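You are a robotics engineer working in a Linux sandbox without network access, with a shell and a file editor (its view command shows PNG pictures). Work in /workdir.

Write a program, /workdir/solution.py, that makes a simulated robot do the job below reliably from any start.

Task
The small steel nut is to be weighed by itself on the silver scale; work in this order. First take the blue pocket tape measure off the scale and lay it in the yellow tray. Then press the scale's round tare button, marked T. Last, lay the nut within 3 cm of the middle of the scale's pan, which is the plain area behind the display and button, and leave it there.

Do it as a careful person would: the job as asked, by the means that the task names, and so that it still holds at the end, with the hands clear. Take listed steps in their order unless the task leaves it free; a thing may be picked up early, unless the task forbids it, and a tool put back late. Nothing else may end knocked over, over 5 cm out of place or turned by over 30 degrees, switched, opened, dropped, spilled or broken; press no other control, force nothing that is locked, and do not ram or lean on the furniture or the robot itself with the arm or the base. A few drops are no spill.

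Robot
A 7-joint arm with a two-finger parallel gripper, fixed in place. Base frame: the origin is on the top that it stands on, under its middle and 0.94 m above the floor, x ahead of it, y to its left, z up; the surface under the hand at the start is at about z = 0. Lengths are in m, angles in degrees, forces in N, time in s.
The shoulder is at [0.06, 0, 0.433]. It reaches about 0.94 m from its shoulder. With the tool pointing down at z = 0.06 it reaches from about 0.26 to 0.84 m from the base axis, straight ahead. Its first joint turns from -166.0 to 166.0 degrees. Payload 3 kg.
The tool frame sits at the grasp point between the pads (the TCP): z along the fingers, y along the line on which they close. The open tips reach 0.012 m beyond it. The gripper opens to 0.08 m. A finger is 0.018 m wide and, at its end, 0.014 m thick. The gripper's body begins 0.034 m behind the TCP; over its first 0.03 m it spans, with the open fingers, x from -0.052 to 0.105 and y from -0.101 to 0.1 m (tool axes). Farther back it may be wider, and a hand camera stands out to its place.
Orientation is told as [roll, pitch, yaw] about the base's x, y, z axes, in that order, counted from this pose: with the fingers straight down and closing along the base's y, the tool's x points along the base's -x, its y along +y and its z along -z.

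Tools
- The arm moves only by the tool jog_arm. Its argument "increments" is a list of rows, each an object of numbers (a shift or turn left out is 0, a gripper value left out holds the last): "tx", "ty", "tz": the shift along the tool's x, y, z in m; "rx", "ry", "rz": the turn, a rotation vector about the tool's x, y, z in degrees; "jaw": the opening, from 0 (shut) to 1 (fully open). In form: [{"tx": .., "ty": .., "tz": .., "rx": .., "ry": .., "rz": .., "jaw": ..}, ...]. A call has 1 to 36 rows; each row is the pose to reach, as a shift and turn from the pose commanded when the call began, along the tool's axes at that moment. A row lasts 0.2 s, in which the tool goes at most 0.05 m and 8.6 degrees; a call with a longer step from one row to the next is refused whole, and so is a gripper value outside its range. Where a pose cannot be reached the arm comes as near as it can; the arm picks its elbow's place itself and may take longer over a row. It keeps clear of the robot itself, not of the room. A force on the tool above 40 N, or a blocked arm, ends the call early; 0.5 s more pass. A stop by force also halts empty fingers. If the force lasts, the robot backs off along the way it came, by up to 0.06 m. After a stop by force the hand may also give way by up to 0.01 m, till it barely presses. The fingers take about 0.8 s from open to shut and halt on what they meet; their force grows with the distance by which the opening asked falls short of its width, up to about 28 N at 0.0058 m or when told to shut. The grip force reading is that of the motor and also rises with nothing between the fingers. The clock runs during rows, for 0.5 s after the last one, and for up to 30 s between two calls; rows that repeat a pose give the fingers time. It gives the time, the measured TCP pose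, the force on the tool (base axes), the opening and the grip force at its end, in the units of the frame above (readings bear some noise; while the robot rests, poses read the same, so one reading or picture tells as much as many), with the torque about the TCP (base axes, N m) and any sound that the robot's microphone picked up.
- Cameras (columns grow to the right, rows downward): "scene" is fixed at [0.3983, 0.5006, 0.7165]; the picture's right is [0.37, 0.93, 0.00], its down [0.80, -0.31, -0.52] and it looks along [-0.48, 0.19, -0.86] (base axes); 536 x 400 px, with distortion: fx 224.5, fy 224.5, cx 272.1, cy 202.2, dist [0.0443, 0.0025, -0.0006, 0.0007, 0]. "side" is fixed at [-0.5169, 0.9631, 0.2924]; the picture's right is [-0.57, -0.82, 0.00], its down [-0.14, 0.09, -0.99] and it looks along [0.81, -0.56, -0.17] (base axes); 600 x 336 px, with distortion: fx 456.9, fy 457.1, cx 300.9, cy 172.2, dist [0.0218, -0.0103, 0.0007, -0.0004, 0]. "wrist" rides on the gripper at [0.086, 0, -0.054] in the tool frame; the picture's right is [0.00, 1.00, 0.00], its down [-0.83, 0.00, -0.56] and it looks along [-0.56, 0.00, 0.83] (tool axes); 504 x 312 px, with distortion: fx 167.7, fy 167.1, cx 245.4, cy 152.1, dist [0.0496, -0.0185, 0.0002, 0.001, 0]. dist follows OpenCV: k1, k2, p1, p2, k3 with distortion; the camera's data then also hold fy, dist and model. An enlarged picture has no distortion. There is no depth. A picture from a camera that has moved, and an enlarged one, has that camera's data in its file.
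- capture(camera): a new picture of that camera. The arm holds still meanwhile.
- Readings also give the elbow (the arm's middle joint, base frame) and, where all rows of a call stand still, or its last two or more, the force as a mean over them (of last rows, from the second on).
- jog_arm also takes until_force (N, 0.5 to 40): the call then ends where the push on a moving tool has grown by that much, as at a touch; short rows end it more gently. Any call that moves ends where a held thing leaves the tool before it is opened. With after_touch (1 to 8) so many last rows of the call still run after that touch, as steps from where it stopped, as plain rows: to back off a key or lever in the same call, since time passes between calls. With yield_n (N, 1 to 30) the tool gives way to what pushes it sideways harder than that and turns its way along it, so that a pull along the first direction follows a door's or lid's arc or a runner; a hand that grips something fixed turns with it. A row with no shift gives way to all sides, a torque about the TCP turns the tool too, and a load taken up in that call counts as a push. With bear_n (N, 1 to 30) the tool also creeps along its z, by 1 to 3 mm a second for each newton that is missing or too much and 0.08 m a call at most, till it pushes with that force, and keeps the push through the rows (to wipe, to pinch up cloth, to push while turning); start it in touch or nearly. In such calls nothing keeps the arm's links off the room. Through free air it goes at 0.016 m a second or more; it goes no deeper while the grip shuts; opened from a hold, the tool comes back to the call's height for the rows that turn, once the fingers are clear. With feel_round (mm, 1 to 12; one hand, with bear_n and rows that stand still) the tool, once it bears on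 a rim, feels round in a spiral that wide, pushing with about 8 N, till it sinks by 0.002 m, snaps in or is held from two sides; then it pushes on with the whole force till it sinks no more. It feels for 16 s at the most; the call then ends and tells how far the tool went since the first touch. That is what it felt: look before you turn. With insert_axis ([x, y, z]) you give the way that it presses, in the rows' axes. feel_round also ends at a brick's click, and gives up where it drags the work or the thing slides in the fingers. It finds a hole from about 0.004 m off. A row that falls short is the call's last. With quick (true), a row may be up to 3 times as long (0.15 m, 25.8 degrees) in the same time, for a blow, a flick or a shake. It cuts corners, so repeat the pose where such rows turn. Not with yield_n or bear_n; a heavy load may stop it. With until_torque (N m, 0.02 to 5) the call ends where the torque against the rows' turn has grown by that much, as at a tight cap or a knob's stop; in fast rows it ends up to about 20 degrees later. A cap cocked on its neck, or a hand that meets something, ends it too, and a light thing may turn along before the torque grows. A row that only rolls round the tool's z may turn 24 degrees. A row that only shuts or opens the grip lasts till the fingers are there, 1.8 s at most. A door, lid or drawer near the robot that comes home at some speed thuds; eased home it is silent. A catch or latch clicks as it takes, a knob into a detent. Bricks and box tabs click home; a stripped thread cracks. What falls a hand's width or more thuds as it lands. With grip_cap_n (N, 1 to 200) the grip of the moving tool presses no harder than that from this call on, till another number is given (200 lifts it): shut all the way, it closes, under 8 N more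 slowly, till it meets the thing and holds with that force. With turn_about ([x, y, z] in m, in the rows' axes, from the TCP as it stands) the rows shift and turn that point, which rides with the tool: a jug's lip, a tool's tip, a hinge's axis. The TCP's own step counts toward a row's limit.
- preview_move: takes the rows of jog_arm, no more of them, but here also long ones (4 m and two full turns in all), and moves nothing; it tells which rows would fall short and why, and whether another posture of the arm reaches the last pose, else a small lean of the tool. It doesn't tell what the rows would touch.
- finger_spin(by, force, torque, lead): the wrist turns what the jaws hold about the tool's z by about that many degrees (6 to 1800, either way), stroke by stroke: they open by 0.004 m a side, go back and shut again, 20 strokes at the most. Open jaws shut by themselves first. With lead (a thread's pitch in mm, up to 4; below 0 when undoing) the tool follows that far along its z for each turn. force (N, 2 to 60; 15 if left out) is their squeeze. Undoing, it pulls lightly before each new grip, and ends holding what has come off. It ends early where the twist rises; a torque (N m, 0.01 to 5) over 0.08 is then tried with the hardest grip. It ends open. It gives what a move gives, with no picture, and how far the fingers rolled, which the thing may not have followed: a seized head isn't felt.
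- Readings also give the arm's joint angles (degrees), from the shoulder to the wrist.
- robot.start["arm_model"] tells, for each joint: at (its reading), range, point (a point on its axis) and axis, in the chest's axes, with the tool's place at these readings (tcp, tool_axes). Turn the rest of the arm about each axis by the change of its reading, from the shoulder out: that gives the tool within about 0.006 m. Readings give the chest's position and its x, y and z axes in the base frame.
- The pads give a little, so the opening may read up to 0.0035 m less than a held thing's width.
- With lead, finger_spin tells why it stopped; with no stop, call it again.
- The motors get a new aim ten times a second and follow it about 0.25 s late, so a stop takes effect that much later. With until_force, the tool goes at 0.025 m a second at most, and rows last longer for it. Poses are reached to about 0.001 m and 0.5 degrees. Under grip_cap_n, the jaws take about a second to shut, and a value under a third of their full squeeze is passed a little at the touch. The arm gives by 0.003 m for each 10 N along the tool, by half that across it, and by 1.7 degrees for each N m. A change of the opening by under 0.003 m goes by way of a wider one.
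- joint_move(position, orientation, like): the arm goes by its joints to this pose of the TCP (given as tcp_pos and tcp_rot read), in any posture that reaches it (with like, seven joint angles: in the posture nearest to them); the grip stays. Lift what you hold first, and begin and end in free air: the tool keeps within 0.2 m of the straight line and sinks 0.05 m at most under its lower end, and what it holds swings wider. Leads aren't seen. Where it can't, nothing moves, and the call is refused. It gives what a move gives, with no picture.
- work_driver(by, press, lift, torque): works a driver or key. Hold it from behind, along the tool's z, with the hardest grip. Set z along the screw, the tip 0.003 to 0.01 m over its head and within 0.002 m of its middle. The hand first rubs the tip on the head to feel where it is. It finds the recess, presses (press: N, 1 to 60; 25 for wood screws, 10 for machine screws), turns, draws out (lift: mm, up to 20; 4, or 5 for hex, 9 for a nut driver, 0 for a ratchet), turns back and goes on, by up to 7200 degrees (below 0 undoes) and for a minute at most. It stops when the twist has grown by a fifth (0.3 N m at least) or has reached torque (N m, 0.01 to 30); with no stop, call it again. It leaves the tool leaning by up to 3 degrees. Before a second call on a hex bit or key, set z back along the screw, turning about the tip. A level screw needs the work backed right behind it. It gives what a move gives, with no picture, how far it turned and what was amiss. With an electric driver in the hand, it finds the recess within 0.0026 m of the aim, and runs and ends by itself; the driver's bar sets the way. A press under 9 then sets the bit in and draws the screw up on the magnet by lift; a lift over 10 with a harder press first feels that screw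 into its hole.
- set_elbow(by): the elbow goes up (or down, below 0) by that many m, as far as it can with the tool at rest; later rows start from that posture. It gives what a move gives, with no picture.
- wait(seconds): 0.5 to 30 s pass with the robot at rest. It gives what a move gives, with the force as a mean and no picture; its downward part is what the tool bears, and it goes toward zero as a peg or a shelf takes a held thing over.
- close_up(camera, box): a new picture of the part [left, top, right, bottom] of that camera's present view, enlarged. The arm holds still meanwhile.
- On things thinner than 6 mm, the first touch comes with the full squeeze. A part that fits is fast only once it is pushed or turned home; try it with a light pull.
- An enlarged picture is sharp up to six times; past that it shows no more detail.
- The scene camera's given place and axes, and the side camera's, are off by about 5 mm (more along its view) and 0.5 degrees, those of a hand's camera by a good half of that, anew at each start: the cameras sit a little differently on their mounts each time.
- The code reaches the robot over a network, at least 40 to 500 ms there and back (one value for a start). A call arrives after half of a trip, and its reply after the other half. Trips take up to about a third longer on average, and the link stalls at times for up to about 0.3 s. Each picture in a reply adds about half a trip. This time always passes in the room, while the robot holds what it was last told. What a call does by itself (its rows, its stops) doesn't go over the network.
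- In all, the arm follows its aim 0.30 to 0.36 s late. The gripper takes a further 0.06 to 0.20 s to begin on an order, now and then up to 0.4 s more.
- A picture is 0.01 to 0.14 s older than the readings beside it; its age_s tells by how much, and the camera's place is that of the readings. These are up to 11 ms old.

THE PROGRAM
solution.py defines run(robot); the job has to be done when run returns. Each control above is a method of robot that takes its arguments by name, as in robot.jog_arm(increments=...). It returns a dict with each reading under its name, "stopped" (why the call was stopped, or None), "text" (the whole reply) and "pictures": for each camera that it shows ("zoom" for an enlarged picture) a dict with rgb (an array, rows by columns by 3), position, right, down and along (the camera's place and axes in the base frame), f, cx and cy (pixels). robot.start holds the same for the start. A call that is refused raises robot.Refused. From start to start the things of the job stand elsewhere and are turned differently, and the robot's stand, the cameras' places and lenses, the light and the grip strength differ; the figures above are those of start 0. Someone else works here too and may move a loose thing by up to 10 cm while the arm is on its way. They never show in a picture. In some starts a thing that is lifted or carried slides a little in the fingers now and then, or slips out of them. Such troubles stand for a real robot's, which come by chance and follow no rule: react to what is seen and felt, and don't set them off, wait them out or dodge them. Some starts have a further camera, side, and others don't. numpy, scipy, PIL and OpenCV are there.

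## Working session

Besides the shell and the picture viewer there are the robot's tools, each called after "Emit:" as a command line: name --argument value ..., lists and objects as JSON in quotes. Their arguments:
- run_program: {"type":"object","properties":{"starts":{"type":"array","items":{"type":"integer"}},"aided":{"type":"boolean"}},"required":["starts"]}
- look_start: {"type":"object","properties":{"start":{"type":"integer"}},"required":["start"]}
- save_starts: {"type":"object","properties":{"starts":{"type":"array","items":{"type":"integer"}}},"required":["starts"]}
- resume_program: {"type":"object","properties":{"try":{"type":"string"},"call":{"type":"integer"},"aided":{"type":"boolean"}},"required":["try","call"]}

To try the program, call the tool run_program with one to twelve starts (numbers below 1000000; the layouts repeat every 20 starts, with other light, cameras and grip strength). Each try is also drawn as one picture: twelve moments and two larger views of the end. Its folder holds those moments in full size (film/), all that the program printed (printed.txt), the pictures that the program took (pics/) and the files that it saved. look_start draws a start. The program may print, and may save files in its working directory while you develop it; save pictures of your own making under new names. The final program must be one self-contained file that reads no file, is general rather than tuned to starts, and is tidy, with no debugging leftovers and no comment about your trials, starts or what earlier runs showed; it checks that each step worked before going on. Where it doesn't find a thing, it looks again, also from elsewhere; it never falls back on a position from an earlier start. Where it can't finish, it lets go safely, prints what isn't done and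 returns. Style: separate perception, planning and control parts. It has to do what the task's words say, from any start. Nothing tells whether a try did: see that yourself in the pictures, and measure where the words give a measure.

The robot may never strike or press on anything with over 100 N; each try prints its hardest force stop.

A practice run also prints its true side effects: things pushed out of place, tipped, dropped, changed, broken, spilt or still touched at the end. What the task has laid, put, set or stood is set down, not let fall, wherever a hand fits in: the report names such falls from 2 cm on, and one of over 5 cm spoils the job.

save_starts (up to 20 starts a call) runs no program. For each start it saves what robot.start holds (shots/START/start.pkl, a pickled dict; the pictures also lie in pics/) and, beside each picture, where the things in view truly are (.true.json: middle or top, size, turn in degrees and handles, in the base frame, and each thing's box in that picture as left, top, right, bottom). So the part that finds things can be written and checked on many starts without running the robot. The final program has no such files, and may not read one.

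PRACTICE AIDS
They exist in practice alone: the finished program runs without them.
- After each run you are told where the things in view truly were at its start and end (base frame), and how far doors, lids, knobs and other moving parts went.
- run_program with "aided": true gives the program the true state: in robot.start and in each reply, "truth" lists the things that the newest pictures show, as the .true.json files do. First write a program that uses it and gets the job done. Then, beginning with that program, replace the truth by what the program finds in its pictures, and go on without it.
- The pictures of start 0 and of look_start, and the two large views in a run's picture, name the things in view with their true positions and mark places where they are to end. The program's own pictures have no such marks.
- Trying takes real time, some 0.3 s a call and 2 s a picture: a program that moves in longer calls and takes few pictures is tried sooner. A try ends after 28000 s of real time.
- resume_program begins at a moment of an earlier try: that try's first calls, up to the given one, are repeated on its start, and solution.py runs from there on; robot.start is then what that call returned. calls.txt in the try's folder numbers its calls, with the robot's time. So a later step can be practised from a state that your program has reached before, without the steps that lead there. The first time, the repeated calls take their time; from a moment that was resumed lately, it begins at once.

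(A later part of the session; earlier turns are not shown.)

```bash
cd /workdir; cat dev/src/c_plan.py; cat dev/src/d_ctrl.py
```

```text
# -------------------------------------------------------------------- planning

WRIST_MIDDLE, WRIST_PLAY = 45.0, 150.0  # the hand's yaw, counted from its azimuth, stays within middle ± play
EASY_REACH = 0.77  # up to here the hand can point straight down
LEANS = (0, 8, 16, 24)  # leaning the fingers outward reaches farther
TRAVEL_HEIGHT, LOOKOUT_HEIGHT = 0.125, 0.36
TAPE_RELEASE_GAP, NUT_GAP = 0.076, 0.034


def hand(position, yaw, lean=0.0):
    """A pose with the fingers down; they and the hand camera look along the yaw, and lean that way."""
    return Pose(np.array(position, float), turn("z", yaw) @ turn("y", -lean) @ TOOL_DOWN)


def wrist_turn(pose):
    """How far from the middle of its range the wrist is turned in this pose."""
    return wrap(pose.yaw + 180 - azimuth(pose.position) - WRIST_MIDDLE)


def hand_yaw(pose):
    """The hand's yaw, counted so that going from one yaw to another stays within the wrist's range."""
    return azimuth(pose.position) + WRIST_MIDDLE + wrist_turn(pose)


def outward(point):
    return turn("z", azimuth(point))[:, 0]


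def at_radius(point, low, high):
    """The point moved toward or away from the shoulder, if need be, to a distance within these bounds."""
    radius = apart(point, SHOULDER)
    return point + outward(point) * (np.clip(radius, low, high) - radius)


def straight_path(start, end, step, turn_step=8.0):
    """Hand poses from after start up to end, at most step and turn_step apart."""
    yaws = np.array([hand_yaw(start), hand_yaw(end)])
    leans = np.array([Rotation.from_matrix(turn("z", -yaw) @ pose.axes @ TOOL_DOWN).as_rotvec(degrees=True)
                      for yaw, pose in zip(yaws, (start, end))])
    swing = np.hypot(yaws[1] - yaws[0], np.linalg.norm(leans[1] - leans[0]))
    count = int(np.ceil(max(np.linalg.norm(end.position - start.position) / step, swing / turn_step, 1)))
    path = []
    for share in np.arange(1, count + 1) / count:
        mix = np.array([1 - share, share])
        lean = Rotation.from_rotvec(mix @ leans, degrees=True).as_matrix()
        path.append(Pose(mix @ [start.position, end.position], turn("z", mix @ yaws) @ lean @ TOOL_DOWN))
    return path


def path_through(start, waypoints, step, turn_step=8.0):
    legs = zip([start, *waypoints], waypoints)
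    return [pose for a, b in legs for pose in straight_path(a, b, step, turn_step)]


def route(start, end, height=TRAVEL_HEIGHT):
    """Waypoints for the empty hand: up, across and down; straight there if it is a small correction."""
    if apart(start.position, end.position) < 0.03 and abs(hand_yaw(start) - hand_yaw(end)) < 10:
        return [end]
    height = max(height, start.position[2], end.position[2])
    return [start.at_height(height), end.at_height(height), end]


def lookout(place, swing=0.0, gaze=0.0):
    """A high pose near the robot from which the hand camera overlooks a place."""
    stand = at_radius(at_height(place, LOOKOUT_HEIGHT) - 0.2 * outward(place), 0.36, 0.5)
    stand[:2] = SHOULDER + turn("z", swing)[:2, :2] @ (stand[:2] - SHOULDER)
    return hand(stand, azimuth(stand) + gaze)


@dataclass
class Block:
    """Something that stands on the bench: a level box."""
    pose: Pose
    half: np.ndarray
    top: float

    def beside(self, points):
        """The level distance of points from the block, below zero over it."""
        excess = np.abs(self.pose.to_local(points)[..., :2]) - self.half
        return np.linalg.norm(np.maximum(excess, 0), axis=-1) + np.minimum(excess.max(-1), 0)

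    def clearance(self, points):
        return float(np.maximum(self.beside(points), 3 * (points[:, 2] - self.top)).min())


def scale_block(scale):
    return Block(Pose(scale.to_base(SCALE_MIDDLE), scale.axes), SCALE_SIZE / 2, SCALE_TOP)


def tray_floor(tray):
    return Block(tray, np.full(2, TRAY_INSIDE / 2), TRAY_FLOOR)


def tray_walls(tray):
    sides = [Pose.level(tray.position, tray.yaw + quarter) for quarter in (0, 90, 180, 270)]
    half = np.array([(TRAY_SIDE - TRAY_INSIDE) / 4, TRAY_SIDE / 2])
    return [Block(side.shifted(side.axes[:, 0] * (TRAY_SIDE + TRAY_INSIDE) / 4), half, TRAY_RIM) for side in sides]


def tape_block(tape):
    return Block(Pose.level(tape.position, tape.yaw), TAPE_SIZE[:2] / 2 + [0.008, 0], tape.to_base(TAPE_CASE)[:, 2].max())


def finger_points(gap):
    """Points on both fingers, which thicken toward the hand, in the tool frame."""
    points = []
    for z, x, side, share in product((FINGER_TIP, 0.0, -0.015, -0.03), (-0.5, 0, 0.5), (-1, 1), (0, 0.33, 0.67, 1)):
        thickness = FINGER_THICKNESS + 0.3 * (FINGER_TIP - z)
        points.append([x * FINGER_WIDTH, side * (gap / 2 + share * thickness), z])
    return np.array(points)


PALM_POINTS = np.array([*product(np.linspace(-0.052, 0.04, 5), np.linspace(-0.1, 0.1, 11), [-0.034]),
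                        *product(np.linspace(0.05, 0.105, 5), np.linspace(-0.03, 0.03, 5), [-0.034])])


def hand_clearance(pose, gap, blocks, floor):
    """The hand's distance from blocks and from the floor it works on, which only the fingers may near."""
    palm, fingers = pose.to_base(PALM_POINTS), pose.to_base(finger_points(gap))
    return min([palm[:, 2].min() - floor]
               + [block.clearance(np.vstack([palm, fingers])) for block in blocks if block.top > floor + 0.005])


def on_tip(point, yaw, lean):
    """The hand's pose with the lowest part of its fingertips at a point."""
    pose = hand(point, yaw, lean)
    return pose.shifted(-pose.axes @ [np.sign(lean) * FINGER_WIDTH / 4, 0, FINGER_TIP])


def leans_for(point, yaw):
    """The leans worth trying: none nearby, and outward ones far from the shoulder."""
    if apart(point, SHOULDER) < EASY_REACH - 0.02:
        return [0]
    return [lean * np.sign(np.cos(np.radians(yaw - azimuth(point)))) for lean in LEANS]


def ranked(options):
    """The poses of (pose, clearance, cost) options that the wrist allows, roomy and cheap ones first."""
    scored = [(cost + 1000 * max(0.0, 0.006 - room), pose) for pose, room, cost in options
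              if room > -0.001 and abs(wrist_turn(pose)) < WRIST_PLAY]
    return [pose for _, pose in sorted(scored, key=lambda entry: entry[0])]


def tape_grasps(tape, floor, blocks):
    """Hand poses that take the tape measure, by its two plain sides if there is room for that."""
    options = []
    for quarter, shift, rise in product((0, 90, 180, 270), (0, -0.008, 0.008), (0.003, 0.01)):
        yaw = tape.yaw + quarter
        point = tape.position + turn("z", yaw) @ [shift, 0, rise]
        for lean in leans_for(point, yaw):
            pose = hand(point, yaw, lean)
            cost = (2 * (quarter % 180 > 0) + abs(wrap(yaw - azimuth(point))) / 180
                    + 50 * abs(shift) + 100 * rise + abs(lean) / 8)
            options.append((pose, hand_clearance(pose, JAW_SPAN, blocks, floor), cost))
    return ranked(options)


def nut_grasps(nut, floor, blocks):
    """Hand poses that take the nut by two flats, the fingertips on what it lies on."""
    options = []
    for sixth, shift in product(range(0, 360, 60), (0, -0.004, 0.004)):
        yaw = nut.yaw + sixth
        point = at_height(nut.position, floor) + turn("z", yaw) @ [shift, 0, 0]
        for lean in leans_for(point, yaw):
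            pose = on_tip(point, yaw, lean)
            cost = abs(wrap(yaw - azimuth(point))) / 90 + 250 * abs(shift) + abs(lean) / 8
            options.append((pose, hand_clearance(pose, NUT_GAP, blocks, floor), cost))
    return ranked(options)


def button_touches(scale):
    """Hand poses in which the shut fingertips just touch the tare button."""
    button, yaw = scale.to_base(BUTTON_MIDDLE), azimuth(scale.position)
    return [on_tip(button, yaw, lean) for lean in leans_for(button, yaw)]


@dataclass
class Hold:
    """A thing in the fingers: the hand's pose and the thing's at one moment, and its lowest point then."""
    hand: Pose
    thing: Pose
    bottom: float
    width: float

    def placing(self, foot, swing):
        """The hand's pose, turned by swing, that sets the thing's bottom down with its middle over foot."""
        spin = turn("z", swing)
        return Pose(foot + spin @ (self.hand.position - at_height(self.thing.position, self.bottom)), spin @ self.hand.axes)

    def carried(self, pose):
        """The thing's pose when the hand is at this one."""
        return Pose(pose.to_base(self.hand.to_local(self.thing.position)), pose.axes @ self.hand.axes.T @ self.thing.axes)

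    def height_for(self, bottom):
        """The hand's height when the thing's lowest point is at this one."""
        return self.hand.position[2] + bottom - self.bottom


def tape_placings(hold, tray, present):
    """Hand poses that set the held tape measure on the tray's floor, clear of the walls."""
    walls = tray_walls(tray)
    outline = rounded_rectangle(TAPE_SIZE[:2] + [0.016, 0], 0.005, 0.0)
    away = heading(outward(tray.position))
    shifts = [np.zeros(3)] + [turn("z", away + side)[:, 0] * far for far in (0.014, 0.026) for side in (0, -40, 40)]
    options = []
    for shift, swing in product(shifts, range(-180, 180, 20)):
        pose = hold.placing(at_height(tray.position, TRAY_FLOOR) + shift, present.yaw - hold.hand.yaw + swing)
        case = hold.carried(pose).to_base(outline)
        room = min(hand_clearance(pose, TAPE_RELEASE_GAP, walls, TRAY_FLOOR), *(wall.clearance(case) for wall in walls))
        if room > 0.004:
            options.append((pose, room, abs(hand_yaw(pose) - hand_yaw(present)) / 100 + 60 * np.linalg.norm(shift)))
    return ranked(options)


def nut_placings(hold, scale):
    """Hand poses that set the held nut on the middle of the pan, or a little short of it if that is far off."""
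    middle = scale.to_base(PAN_MIDDLE)
    swing = azimuth(middle) - hand_yaw(hold.hand)
    swings = (swing + 180, swing) if hold.hand.axes[2, 0] > 0.05 else (swing,)
    return [hold.placing(middle - outward(middle) * short, turned) for short in (0, 0.006, 0.012) for turned in swings]


def carry_route(start, end, height):
    """Waypoints at one height to above the end; any turning is over by half way."""
    halfway = Pose(at_height((start.position + end.position) / 2, height), end.axes)
    turning = [halfway] if abs(hand_yaw(start) - hand_yaw(end)) > 30 else []
    return [start.at_height(height), *turning, end.at_height(height)]


def highest_between(start, end, blocks):
    """The top of the highest block that the fingers pass on a straight way."""
    way = np.linspace(start, end, 30)
    return max([block.top for block in blocks if block.beside(way).min() < 0.04], default=0.0)


# --------------------------------------------------------------------- control

# Joint angles that lead the forearm out from behind the robot's mast, ending with the hand ahead.
ROUND_THE_MAST = [[48, -50, 65, 116, 39, 78, 78], [89, -54, 45, 119, 33, 108, 75], [102, -54, 29, 104, 33, 120, 38],
                  [108, -58, 7, 95, 29, 123, 6], [94, -56, -5, 97, 17, 107, -16], [78, -32, -3, 110, 9, 82, -16],
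                  [60, -5, 0, 125, 0, 60, 10]]


class Mishap(Exception):
    """An attempt went wrong; another one may work."""


class GiveUp(Exception):
    """The job cannot be finished."""


class Arm:
    """Moves the hand through poses given in the base frame, and keeps its latest readings."""

    def __init__(self, robot):
        self.robot = robot
        self.note(robot.start)

    def note(self, reply):
        axes = Rotation.from_euler("xyz", reply["tcp_rot"], degrees=True).as_matrix() @ TOOL_DOWN
        self.pose = Pose(np.array(reply["tcp_pos"], float), axes)
        self.gap = reply["finger_gap"]
        self.joints = reply["joint angles"]
        self.lift_force = reply.get("mean force", reply["contact_force"])[2]
        self.stopped = reply["stopped"]

    def rows(self, path):
        rows, spin = [], np.zeros(3)
        for pose in path:
            short = Rotation.from_matrix(self.pose.axes.T @ pose.axes).as_rotvec(degrees=True)
            long = short * (1 - 360 / max(np.linalg.norm(short), 1e-6))
            spin = min(short, long, key=lambda way: np.linalg.norm(way - spin))
            values = map(float, np.r_[self.pose.to_local(pose.position), spin])
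            rows.append(dict(zip(("tx", "ty", "tz", "rx", "ry", "rz"), values)))
        return rows

    def can_pass(self, waypoints):
        """Whether the arm reaches all along this way, and a little beyond its end."""
        end = waypoints[-1]
        beyond = end.shifted(0.004 * (outward(end.position) - UP))
        rows = self.rows(path_through(self.pose, [*waypoints, beyond], step=0.2, turn_step=45))
        return "fall short" not in self.robot.preview_move(increments=rows)["text"]

    def follow(self, path, **guard):
        """Go along a path; returns False if the robot stopped on the way."""
        most = 34 if abs(hand_yaw(path[-1]) - hand_yaw(self.pose)) < 160 else 20
        for first in range(0, len(path), most):
            rows = self.rows(path[first:first + most])
            self.note(self.robot.jog_arm(increments=rows + rows[-1:] * 2, **guard))
            if self.stopped:
                return False
        return True

    def move(self, waypoints, step=0.04, tolerance=0.012):
        """Go through free air, and make sure of having arrived."""
        if not self.follow(path_through(self.pose, waypoints, step)):
            raise Mishap(f"a move was {self.stopped}")
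        if np.linalg.norm(self.pose.position - waypoints[-1].position) > tolerance:
            raise Mishap("the arm did not get where it was sent")

    def rise(self, height):
        if self.pose.position[2] < height - 0.002:
            self.follow(straight_path(self.pose, self.pose.at_height(height), 0.02))

    def lower(self, target, beyond, force):
        """Go down to a pose and up to beyond past it, slowly near it; returns whether something was touched."""
        near = target.shifted(0.006 * UP)
        path = straight_path(self.pose, near, 0.0025) + straight_path(near, target.shifted(-beyond * UP), 0.001)
        return not self.follow(path, until_force=force)

    def push_down(self, depth, force):
        """Go down by small steps till the push has grown by force; returns how far the thing gave way, else None."""
        self.note(self.robot.wait(seconds=1.0))
        idle, free_height = self.lift_force, self.pose.position[2]
        row = self.rows([self.pose.shifted(-0.0005 * UP)])
        for _ in range(round(depth / 0.0005)):
            self.note(self.robot.jog_arm(increments=row * 4))
            push = self.lift_force - idle
            if push > force or self.stopped:
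                return free_height - self.pose.position[2]
            if push < 0.5:
                free_height = self.pose.position[2]
        return None

    def set_gap(self, gap):
        self.note(self.robot.jog_arm(increments=[{"jaw": min(1.0, gap / JAW_SPAN)}]))

    def pose_at(self, joints):
        """The hand's pose at these joint angles."""
        model = self.robot.start["arm_model"]
        chain = Pose(np.zeros(3), np.eye(3))
        for point, axis, at, angle in zip(model["point"], model["axis"], model["at"], joints):
            spin = Rotation.from_rotvec(np.array(axis) * (angle - at), degrees=True).as_matrix()
            chain = Pose(chain.to_base(point - spin @ point), chain.axes @ spin)
        return Pose(chain.to_base(model["tcp"]) + self.robot.start["chest position"],
                    chain.axes @ np.transpose(model["tool_axes"]))

    def swing(self, pose, joints):
        """Go by the joints to a pose, in the posture nearest to these angles; returns whether that was possible."""
        angles = Rotation.from_matrix(pose.axes @ TOOL_DOWN).as_euler("xyz", degrees=True)
        try:
            self.note(self.robot.joint_move(position=pose.position.tolist(), orientation=angles.tolist(),
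                                            like=[float(angle) for angle in joints]))
        except self.robot.Refused:
            return False
        return not self.stopped

    def unfold(self, pose):
        """Go to a high pose with the elbow up and the wrist near its middle, from whatever posture."""
        facing = azimuth(pose.position)
        upright = [facing, 0, 0, 120, 0, 60, facing - hand_yaw(pose)]
        self.rise(pose.position[2])
        if self.swing(pose, upright):
            return
        leaning_back = self.joints[1] < -25
        for joints in ROUND_THE_MAST if leaning_back else ROUND_THE_MAST[-1:]:
            self.swing(self.pose_at(joints), joints)
        if not self.swing(pose, upright):
            raise GiveUp("the arm finds no way into a working posture")


class Cameras:
    """Takes pictures; those of the hand camera are corrected by the error of its mount."""

    def __init__(self, robot, arm):
        self.robot, self.arm = robot, arm
        self.first_pose = arm.pose
        self.mount_error = np.zeros(3)

    def view_of(self, camera, reply):
        correction = self.arm.pose.axes @ self.mount_error if camera == "wrist" else 0.0
        return View(next(iter(reply["pictures"].values())), correction)

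    def look(self, camera):
        return self.view_of(camera, self.robot.capture(camera=camera))

    def look_closely(self, camera, point, span):
        """An enlarged picture that shows at least span round a point."""
        whole = View(self.robot.start["pictures"][camera])
        if camera == "wrist":
            point = self.first_pose.to_base(self.arm.pose.to_local(point))
        share = max(span * whole.focal[1] / max(whole.depth(point), 0.01) / whole.size[1], 1 / 6)
        if share > 0.9:
            return self.look(camera)
        half = whole.size * share / 2
        middle = np.clip(whole.to_pixels(point), half, whole.size - half)
        box = [int(round(edge)) for edge in np.r_[middle - half, middle + half]]
        return self.view_of(camera, self.robot.close_up(camera=camera, box=box))
```

```bash
cd /workdir; cat dev/src/e_job.py; cat dev/src/z_dev.py
```

```text
# --------------------------------------------------------------------- the job

ATTEMPTS = 8
TAPE, TRAY, SCALE, NUT = "tape measure", "tray", "scale", "nut"
HOVER_HEIGHT = {TAPE: 0.122, TRAY: 0.16, SCALE: 0.125, NUT: 0.09}
CLOSE_UP_SPAN = {TAPE: 0.12, TRAY: 0.3, SCALE: 0.12, NUT: 0.06}


class Scout:
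    """Finds things, moving the hand camera where needed, and remembers where it last saw them."""

    def __init__(self, robot, arm):
        self.arm = arm
        self.cameras = Cameras(robot, arm)
        self.seen = {}
        self.focus = arm.pose.position

    def blocks(self, *without):
        makers = {SCALE: lambda pose: [scale_block(pose)], TRAY: tray_walls, TAPE: lambda pose: [tape_block(pose)]}
        return [block for name, make in makers.items() if name in self.seen and name not in without
                for block in make(self.seen[name])]

    def floors(self):
        makers = {SCALE: scale_block, TRAY: tray_floor}
        return [make(self.seen[name]) for name, make in makers.items() if name in self.seen]

    def floor_under(self, point):
        return max([floor.top for floor in self.floors() if floor.beside(point) < 0], default=0.0)

    def place_of(self, name):
        """The point to look at for a thing seen before."""
        pose = self.seen[name]
        return pose.to_base(BUTTON_MIDDLE * 0.6) if name == SCALE else pose.position

    def guesses(self, name, view):
        if name == NUT:
            return rough_nuts(view, self.focus)
        if name == TAPE:
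            return rough_tapes(view)
        pose = measure_tray(view) if name == TRAY else measure_scale(view)
        return [pose.position] if pose else []

    def measure(self, name, camera, near):
        """Measure a thing in a close-up of a place, and remember it; None if it is not there."""
        view = self.cameras.look_closely(camera, near, CLOSE_UP_SPAN[name])
        if name == TAPE:
            pose = measure_tape(view, near)
        elif name == NUT:
            pose = self.grounded(view, measure_nut(view, near))
        else:
            pose = measure_tray(view) if name == TRAY else measure_scale(view)
        if pose:
            self.seen[name] = pose
        return pose

    def grounded(self, view, nut):
        """The nut's pose moved along the line of sight onto what it lies on."""
        if nut is None:
            return None
        sight = view.project(nut.position + UP * NUT_HEIGHT / 2)
        under = [floor.top for floor in self.floors()
                 if floor.beside(view.on_plane(sight, floor.top + NUT_HEIGHT)) < -0.003]
        return Pose(view.on_plane(sight, max(under, default=0.0) + NUT_HEIGHT) - UP * NUT_HEIGHT / 2, nut.axes)

    def glance(self, camera="wrist"):
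        """Note the scale and the tray if one picture shows them; returns that picture."""
        view = self.cameras.look(camera)
        for name, pose in ((SCALE, measure_scale(view)), (TRAY, measure_tray(view))):
            if pose and (camera == "wrist" or name not in self.seen
                         or apart(pose.position, self.seen[name].position) > 0.03):
                self.seen[name] = pose
        return view

    def spot(self, name, camera):
        """Look for a thing from where the arm is."""
        view = self.glance(camera)
        return any(self.measure(name, camera, place) for place in self.guesses(name, view)[:4])

    def search(self, name):
        """Look for a thing with both cameras, from one lookout after another."""
        if name in self.seen:
            self.focus = self.seen.pop(name).position
        for swing, gaze in ((0, 0), (25, 60), (25, 0), (0, -50), (-25, 0), (0, 130)):
            with suppress(Mishap):
                self.arm.move(route(self.arm.pose, lookout(self.focus, swing, gaze)))
            if self.spot(name, "wrist") or self.spot(name, "scene"):
                return
        raise GiveUp(f"the {name} is nowhere to be seen")

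    def hover(self, name, yaw):
        """Hold the hand over a thing, or as near to that as the arm gets."""
        place = self.place_of(name)
        height = HOVER_HEIGHT[name] + (self.floor_under(place) if name == NUT else 0.0)
        pose = hand(at_radius(at_height(place, height), 0, EASY_REACH), yaw)
        self.arm.move(route(self.arm.pose, pose), tolerance=0.1)

    def locate(self, name, yaw=None):
        """Measure a thing from close above till two looks agree, so that it is known to lie still."""
        sides = cycle((0, 50, -50, 100))
        side = next(sides)
        for _ in range(12):
            if name not in self.seen:
                self.search(name)
            before = self.place_of(name)
            self.hover(name, (azimuth(before) if yaw is None else yaw) + side)
            if self.measure(name, "wrist", before):
                if apart(self.place_of(name), before) < 0.003:
                    self.focus = before
                    return self.seen[name]
            else:
                if not self.spot(name, "wrist"):
                    self.search(name)
                if apart(self.place_of(name), before) < 0.015:
                    side = next(sides)
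        raise GiveUp(f"the {name} cannot be measured")

    def calibrate(self):
        """Find the error of the hand camera's mount: seen from three sides, the tape must lie at one place."""
        for _ in range(3):
            facing = azimuth(self.locate(TAPE).position)
            looks = [(self.arm.pose.axes, self.seen[TAPE])]
            for side in (40, -40):
                self.hover(TAPE, facing + side)
                looks.append((self.arm.pose.axes, self.measure(TAPE, "wrist", self.place_of(TAPE))))
            if all(tape for _, tape in looks):
                height = self.floor_under(self.place_of(TAPE)) + TAPE_SIZE[2] / 2
                error, spread = mount_error([axes for axes, _ in looks], [tape.position for _, tape in looks], height)
                if spread < 0.001 and np.linalg.norm(error) < 0.012:
                    self.cameras.mount_error = error
                    self.seen[TAPE] = self.seen[TAPE].shifted(self.arm.pose.axes @ error)
                    return


class Job:
    """The three steps, each repeated till a look shows that it has worked."""

    def __init__(self, robot):
        self.arm = Arm(robot)
        self.scout = Scout(robot, self.arm)
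        self.hold = None
        self.steps = [("lay the tape measure in the tray", self.tape_into_tray),
                      ("press the tare button", self.press_tare),
                      ("lay the nut on the middle of the pan", self.nut_onto_pan),
                      ("check that the tape measure is still in the tray", self.tape_into_tray)]

    def work(self):
        self.get_ready()
        while self.steps:
            name, step = self.steps[0]
            for _ in range(ATTEMPTS):
                try:
                    if step():
                        break
                except Mishap as mishap:
                    print(f"Trying again to {name}: {mishap}.")
                    self.let_go()
            else:
                raise GiveUp("too many attempts")
            self.steps.pop(0)

    def get_ready(self):
        """Bring the arm to a lookout over the work, find the things, and calibrate the hand camera."""
        arm, scout = self.arm, self.scout
        if scout.spot(TAPE, "scene"):
            scout.focus = scout.place_of(TAPE)
        arm.unfold(lookout(scout.focus))
        arm.set_gap(JAW_SPAN)
        if not scout.spot(TAPE, "wrist"):
            scout.search(TAPE)
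        scout.focus = scout.place_of(TAPE)
        if SCALE not in scout.seen and not scout.spot(SCALE, "scene"):
            scout.search(SCALE)
        scout.spot(NUT, "wrist")
        if TRAY not in scout.seen:
            scout.search(TRAY)
        with suppress(Mishap):
            scout.calibrate()

    def first_feasible(self, poses, way_to, what):
        for pose in poses:
            if self.arm.can_pass([*way_to(pose), pose]):
                return pose
        raise Mishap(f"there is no way to {what}")

    def approach(self, name, plan, height):
        """Choose a pose to work on a thing in, look at the thing once more from that side, and stand above it."""
        arm, scout = self.arm, self.scout
        for _ in range(4):
            before = scout.seen[name]
            pose = self.first_feasible(plan(before), lambda end: route(arm.pose, end.shifted(height * UP)),
                                       f"reach the {name}")
            now = scout.locate(name, hand_yaw(pose))
            if apart(now.position, before.position) < 0.005 and abs(wrap(now.yaw - before.yaw, 30)) < 8:
                pose = pose.shifted(at_height(now.position - before.position, 0))
                arm.move([pose.at_height(arm.pose.position[2]), pose.shifted(height * UP)], step=0.015)
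                return pose
        raise Mishap(f"the {name} keeps moving")

    def grip(self, thing, bottom, widths):
        self.arm.set_gap(0)
        if not widths[0] < self.arm.gap < widths[1]:
            raise Mishap("the fingers did not shut on the thing as they should")
        self.hold = Hold(self.arm.pose, thing, bottom, self.arm.gap)

    def check_hold(self):
        if self.arm.gap < self.hold.width - 0.005:
            self.hold = None
            self.scout.focus = self.arm.pose.position
            raise Mishap("it slipped out of the fingers")

    def carry(self, waypoints):
        try:
            self.arm.move(waypoints, step=0.012)
        finally:
            self.check_hold()

    def set_down(self, pose, gap):
        """Lower the held thing till it rests where it should, open the fingers and draw back."""
        touched = self.arm.lower(pose, beyond=0.008, force=3)
        self.check_hold()
        if not touched or self.arm.pose.position[2] > pose.position[2] + 0.016:
            self.arm.rise(pose.position[2] + 0.03)
            return False
        self.arm.set_gap(gap)
        self.hold = None
        self.arm.rise(TRAVEL_HEIGHT)
        return True

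    def let_go(self):
        """Leave the hand empty, open and clear; what it holds is put back where it was taken from."""
        arm = self.arm
        if self.hold:
            with suppress(Mishap):
                self.carry(carry_route(arm.pose, self.hold.hand, max(arm.pose.position[2], self.hold.hand.position[2])))
        if self.hold:
            arm.lower(arm.pose.at_height(self.hold.height_for(0.0)), beyond=0.005, force=3)
        if arm.gap > 0.005:
            arm.set_gap(arm.gap + 0.012)
        self.hold = None
        arm.rise(TRAVEL_HEIGHT)
        arm.set_gap(JAW_SPAN)

    def tape_into_tray(self):
        """Returns True if the tape measure lies in the tray; otherwise takes it there."""
        arm, scout = self.arm, self.scout
        arm.set_gap(JAW_SPAN)
        tape = scout.locate(TAPE)
        scout.glance()
        if lies_in(tape, scout.seen[TRAY]):
            return True
        floor = scout.floor_under(tape.position)
        grasp = self.approach(TAPE, lambda pose: tape_grasps(at_rest(pose, floor), floor, scout.blocks(TAPE)), 0.036)
        if arm.lower(grasp, beyond=0.0, force=5):
            raise Mishap("the fingers met something on the way down")
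        tape = at_rest(scout.seen[TAPE], floor)
        self.grip(tape, tape.to_base(TAPE_CASE)[:, 2].min(), widths=(0.058, 0.077))
        self.carry([arm.pose.at_height(self.hold.height_for(TRAY_RIM + 0.01))])
        scout.glance("scene")
        self.take_tape_to_tray()
        return False

    def take_tape_to_tray(self):
        arm, scout = self.arm, self.scout
        self.follow_held_tape(scout.cameras.look("wrist"))
        for _ in range(6):
            tray, height = scout.seen[TRAY], self.hold.height_for(TRAY_RIM + 0.01)
            placing = self.first_feasible(tape_placings(self.hold, tray, arm.pose),
                                          lambda end: carry_route(arm.pose, end, height), "reach into the tray")
            self.carry(carry_route(arm.pose, placing, height))
            view = scout.cameras.look("wrist")
            slid = self.follow_held_tape(view)
            if not (now := measure_tray(view)):
                scout.glance("scene")
                continue
            scout.seen[TRAY] = now
            if not slid and apart(now.position, tray.position) < 0.003 and abs(wrap(now.yaw - tray.yaw, 90)) < 3:
                scout.seen[TAPE] = self.hold.carried(placing)
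                if self.set_down(placing, TAPE_RELEASE_GAP):
                    return
        raise Mishap("the tape measure could not be set down in the tray")

    def follow_held_tape(self, view):
        """Note where the tape measure sits in the fingers; returns whether it has slid."""
        expected = self.hold.carried(self.arm.pose)
        tape = measure_held_tape(view, expected)
        if tape is None or np.linalg.norm(tape.position - expected.position) < 0.003:
            return False
        self.hold = Hold(self.arm.pose, tape, tape.to_base(TAPE_CASE)[:, 2].min(), self.hold.width)
        return True

    def display_shows_zero(self):
        scale = self.scout.locate(SCALE)
        return display_glyphs(self.scout.cameras.look_closely("wrist", scale.position, 0.07), scale) == 2

    def press_tare(self):
        """Returns True once the button has gone all the way down and the display shows zero."""
        arm, scout = self.arm, self.scout
        scout.locate(SCALE)
        touch = self.approach(SCALE, button_touches, 0.03)
        arm.set_gap(0)
        arm.move([touch.shifted(0.01 * UP), touch.shifted(0.003 * UP)], step=0.004)
        travel = arm.push_down(depth=0.011, force=4.5)
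        self.let_go()
        if travel is None or travel < 0.65 * BUTTON_TRAVEL:
            raise Mishap("the button did not give way")
        return self.display_shows_zero()

    def nut_onto_pan(self):
        """Returns True if the nut lies on the middle of the pan; otherwise takes it there."""
        arm, scout = self.arm, self.scout
        arm.set_gap(JAW_SPAN)
        nut = scout.locate(NUT)
        floor = scout.floor_under(nut.position)
        if floor == SCALE_TOP and apart(nut.position, scout.locate(SCALE).to_base(PAN_MIDDLE)) < 0.02:
            return True
        grasp = self.approach(NUT, lambda pose: nut_grasps(pose, floor, scout.blocks()), 0.025)
        arm.set_gap(NUT_GAP)
        if arm.lower(grasp, beyond=0.003, force=3):
            if arm.pose.position[2] > grasp.position[2] + 0.004:
                raise Mishap("the fingers met something on the way down")
            arm.move([arm.pose.shifted(0.001 * UP)])
        self.grip(scout.seen[NUT], floor, widths=(0.006, 0.021))
        self.take_nut_to_pan()
        return False

    def take_nut_to_pan(self):
        arm, scout = self.arm, self.scout
        for _ in range(4):
            scale = scout.seen[SCALE]
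            highest = highest_between(arm.pose.position, scale.to_base(PAN_MIDDLE), scout.blocks())
            height = self.hold.height_for(highest + 0.011)
            placing = self.first_feasible(nut_placings(self.hold, scale),
                                          lambda end: carry_route(arm.pose, end, height), "reach the pan")
            self.carry(carry_route(arm.pose, placing, height))
            scout.glance()
            if apart(scout.seen[SCALE].position, scale.position) < 0.01:
                scout.seen[NUT] = self.hold.carried(placing)
                if self.set_down(placing, NUT_GAP):
                    return
        raise Mishap("the nut could not be set down on the pan")


def run(robot):
    job = Job(robot)
    try:
        job.work()
        print("Done: the tape measure is in the tray, the scale is tared, and the nut lies on its pan.")
    except (GiveUp, Mishap, robot.Refused) as reason:
        print(f"Stopped: {reason}. Not done: {'; '.join(name for name, _ in job.steps)}.")
    with suppress(robot.Refused):
        job.let_go()
        job.arm.rise(0.2)


# ---- development trailer (not part of the final program)
import pickle as _pk, time as _time, traceback as _tb, builtins as _bi
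_run=run
_LOG=open('log.txt','w'); _T={}; _REC=[]; _now=[0]
def _log(*a): _bi.print('%6.1f'%_now[0],*a,file=_LOG,flush=True)
def print(*a): _bi.print('%6.1f'%_now[0],*a); _log('PRINT',*a)
np.set_printoptions(precision=4,suppress=True,linewidth=200)
class _Spy:
    def __init__(s,r): s.r=r; s.start=r.start; s.Refused=r.Refused; s.n=0; s.pics=0; s.pv=0
    def __getattr__(s,name):
        def call(**k):
            s.n+=1
            try: r=getattr(s.r,name)(**k)
            except s.r.Refused as e: _log(s.n,name,'REFUSED',e); raise
            for t in r.get('truth') or []: _T[t['name']]=t
            if 'time_s' in r: _now[0]=r['time_s']
            if 'tcp_pos' in r:
                rows=k.get('increments',[])
                _log(s.n,name,len(rows),{a:b for a,b in k.items() if a not in('increments','like','position','orientation')},rows[0] if len(rows)==1 else '',r['tcp_pos'],r['tcp_rot'],'F',r.get('mean force',r['contact_force']),'gap',r['finger_gap'],r['stopped'] or '','SHORT' if 'out of reach' in r['text'] else '', [l for l in r['text'].split('\n') if 'sound' in l or 'heard' in l] or '')
            elif name=='preview_move': s.pv+=1; _log(s.n,name,r['text'][:130].replace('\n',' '))
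            else:
                s.pics+=1; _REC.append((s.n,name,k,list(r['pictures'].values())[0],dict(_T))); _log(s.n,name,k)
            return r
        return call
_TN={'measure_tape':('pocket tape measure','centre',180),'measure_held_tape':('pocket tape measure','centre',180),'measure_tray':('yellow to test tray','top',90),'measure_scale':('parts scale pan','top',360),'measure_nut':('nut','centre',60)}
def _wrap(fn):
    f=globals()[fn]
    def g(*a,**k):
        r=f(*a,**k)
        if fn in _TN and r is not None:
            n,key,per=_TN[fn]; t=_T.get(n); p=r.to_base(PAN_MIDDLE) if fn=='measure_scale' else r.position
            _log('     ',fn,p,'yaw %.1f tilt %.1f'%(r.yaw,r.tilt),*(('err',(Pose.level(t[key],t['yaw']).to_local(p)*1000).round(1),round(wrap(r.yaw-t['yaw'],per),1),'truetilt',t.get('tilt')) if t else ()))
        else: _log('     ',fn,r)
        return r
    globals()[fn]=g
for _n in list(_TN)+['mount_error','display_glyphs']: _wrap(_n)
def run(robot):
    t0=_time.time(); spy=_Spy(robot)
    for t in robot.start.get('truth') or []: _T[t['name']]=t
    try: _run(spy)
    except Exception: _log(_tb.format_exc()); raise
    finally:
        _pk.dump(_REC,open('rec.pkl','wb')); print('calls',spy.n,'pics',spy.pics,'previews',spy.pv,'real %.0f cpu %.0f'%(_time.time()-t0,_time.process_time()))
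```

Emit:
run_program --starts '[2]' --aided true

```text
start 2: the program ran to its end; ended at 212 s after 170 calls; force stops 0; side effects: none; picture: runs/015_start2/film.png
truly, at the start (base frame, m): pocket tape measure middle [0.441, 0.643, 0.034], turned -135.0 degrees; yellow to test tray top [0.156, 0.556, 0.002], turned 130.0 degrees; parts scale tare button middle [0.331, 0.68, 0.019], slid to -0.0 (shut 0.0, open 0.002); nut middle [0.269, 0.622, 0.004], turned -135.0 degrees; parts scale pan top [0.444, 0.645, 0.018], turned -135.0 degrees; work glove middle [0.449, 0.43, 0.011]; paper towel roll middle [0.481, 0.204, 0.105], turned -135.0 degrees; yellow tray middle [0.156, 0.556, 0.018], turned 130.0 degrees; parts scale middle [0.431, 0.658, 0.009], turned -135.0 degrees; pull-out desk tray middle [0.432, 0.572, -0.099], slid to 0.0 (shut 0.0, open 0.25); laptop power supply middle [0.361, 0.021, 0.014], turned -135.0 degrees; laptop lead middle [0.664, 0.321, 0.005]
truly, at the end (base frame, m): pocket tape measure middle [0.15, 0.556, 0.02], turned -136.0 degrees; yellow to test tray top [0.156, 0.557, 0.002], turned 130.0 degrees; parts scale tare button middle [0.331, 0.68, 0.019], slid to -0.0 (shut 0.0, open 0.002); nut middle [0.269, 0.622, 0.004], turned -135.0 degrees; parts scale pan top [0.444, 0.645, 0.018], turned -135.0 degrees; yellow tray middle [0.156, 0.557, 0.018], turned 130.0 degrees
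truly, parts that move: parts scale tare button slides from 0 (shut) to 2 (open) mm: -0 at the start, -0 to 2 on the way, -0 at the end; pull-out desk tray slides from 0 (shut) to 250 (open) mm: 0 at the start, 0 to 0 on the way, 0 at the end; laptop lid turns from 0 (shut) to 125 (open) degrees: 96 at the start, 96 to 96 on the way, 96 at the end
  55.2 Trying again to lay the tape measure in the tray: the fingers met something on the way down.
 206.1 Stopped: the nut cannot be measured. Not done: lay the nut on the middle of the pan; check that the tape measure is still in the tray.
 212.2 calls 170 pics 71 previews 8 real 338 cpu 9
```

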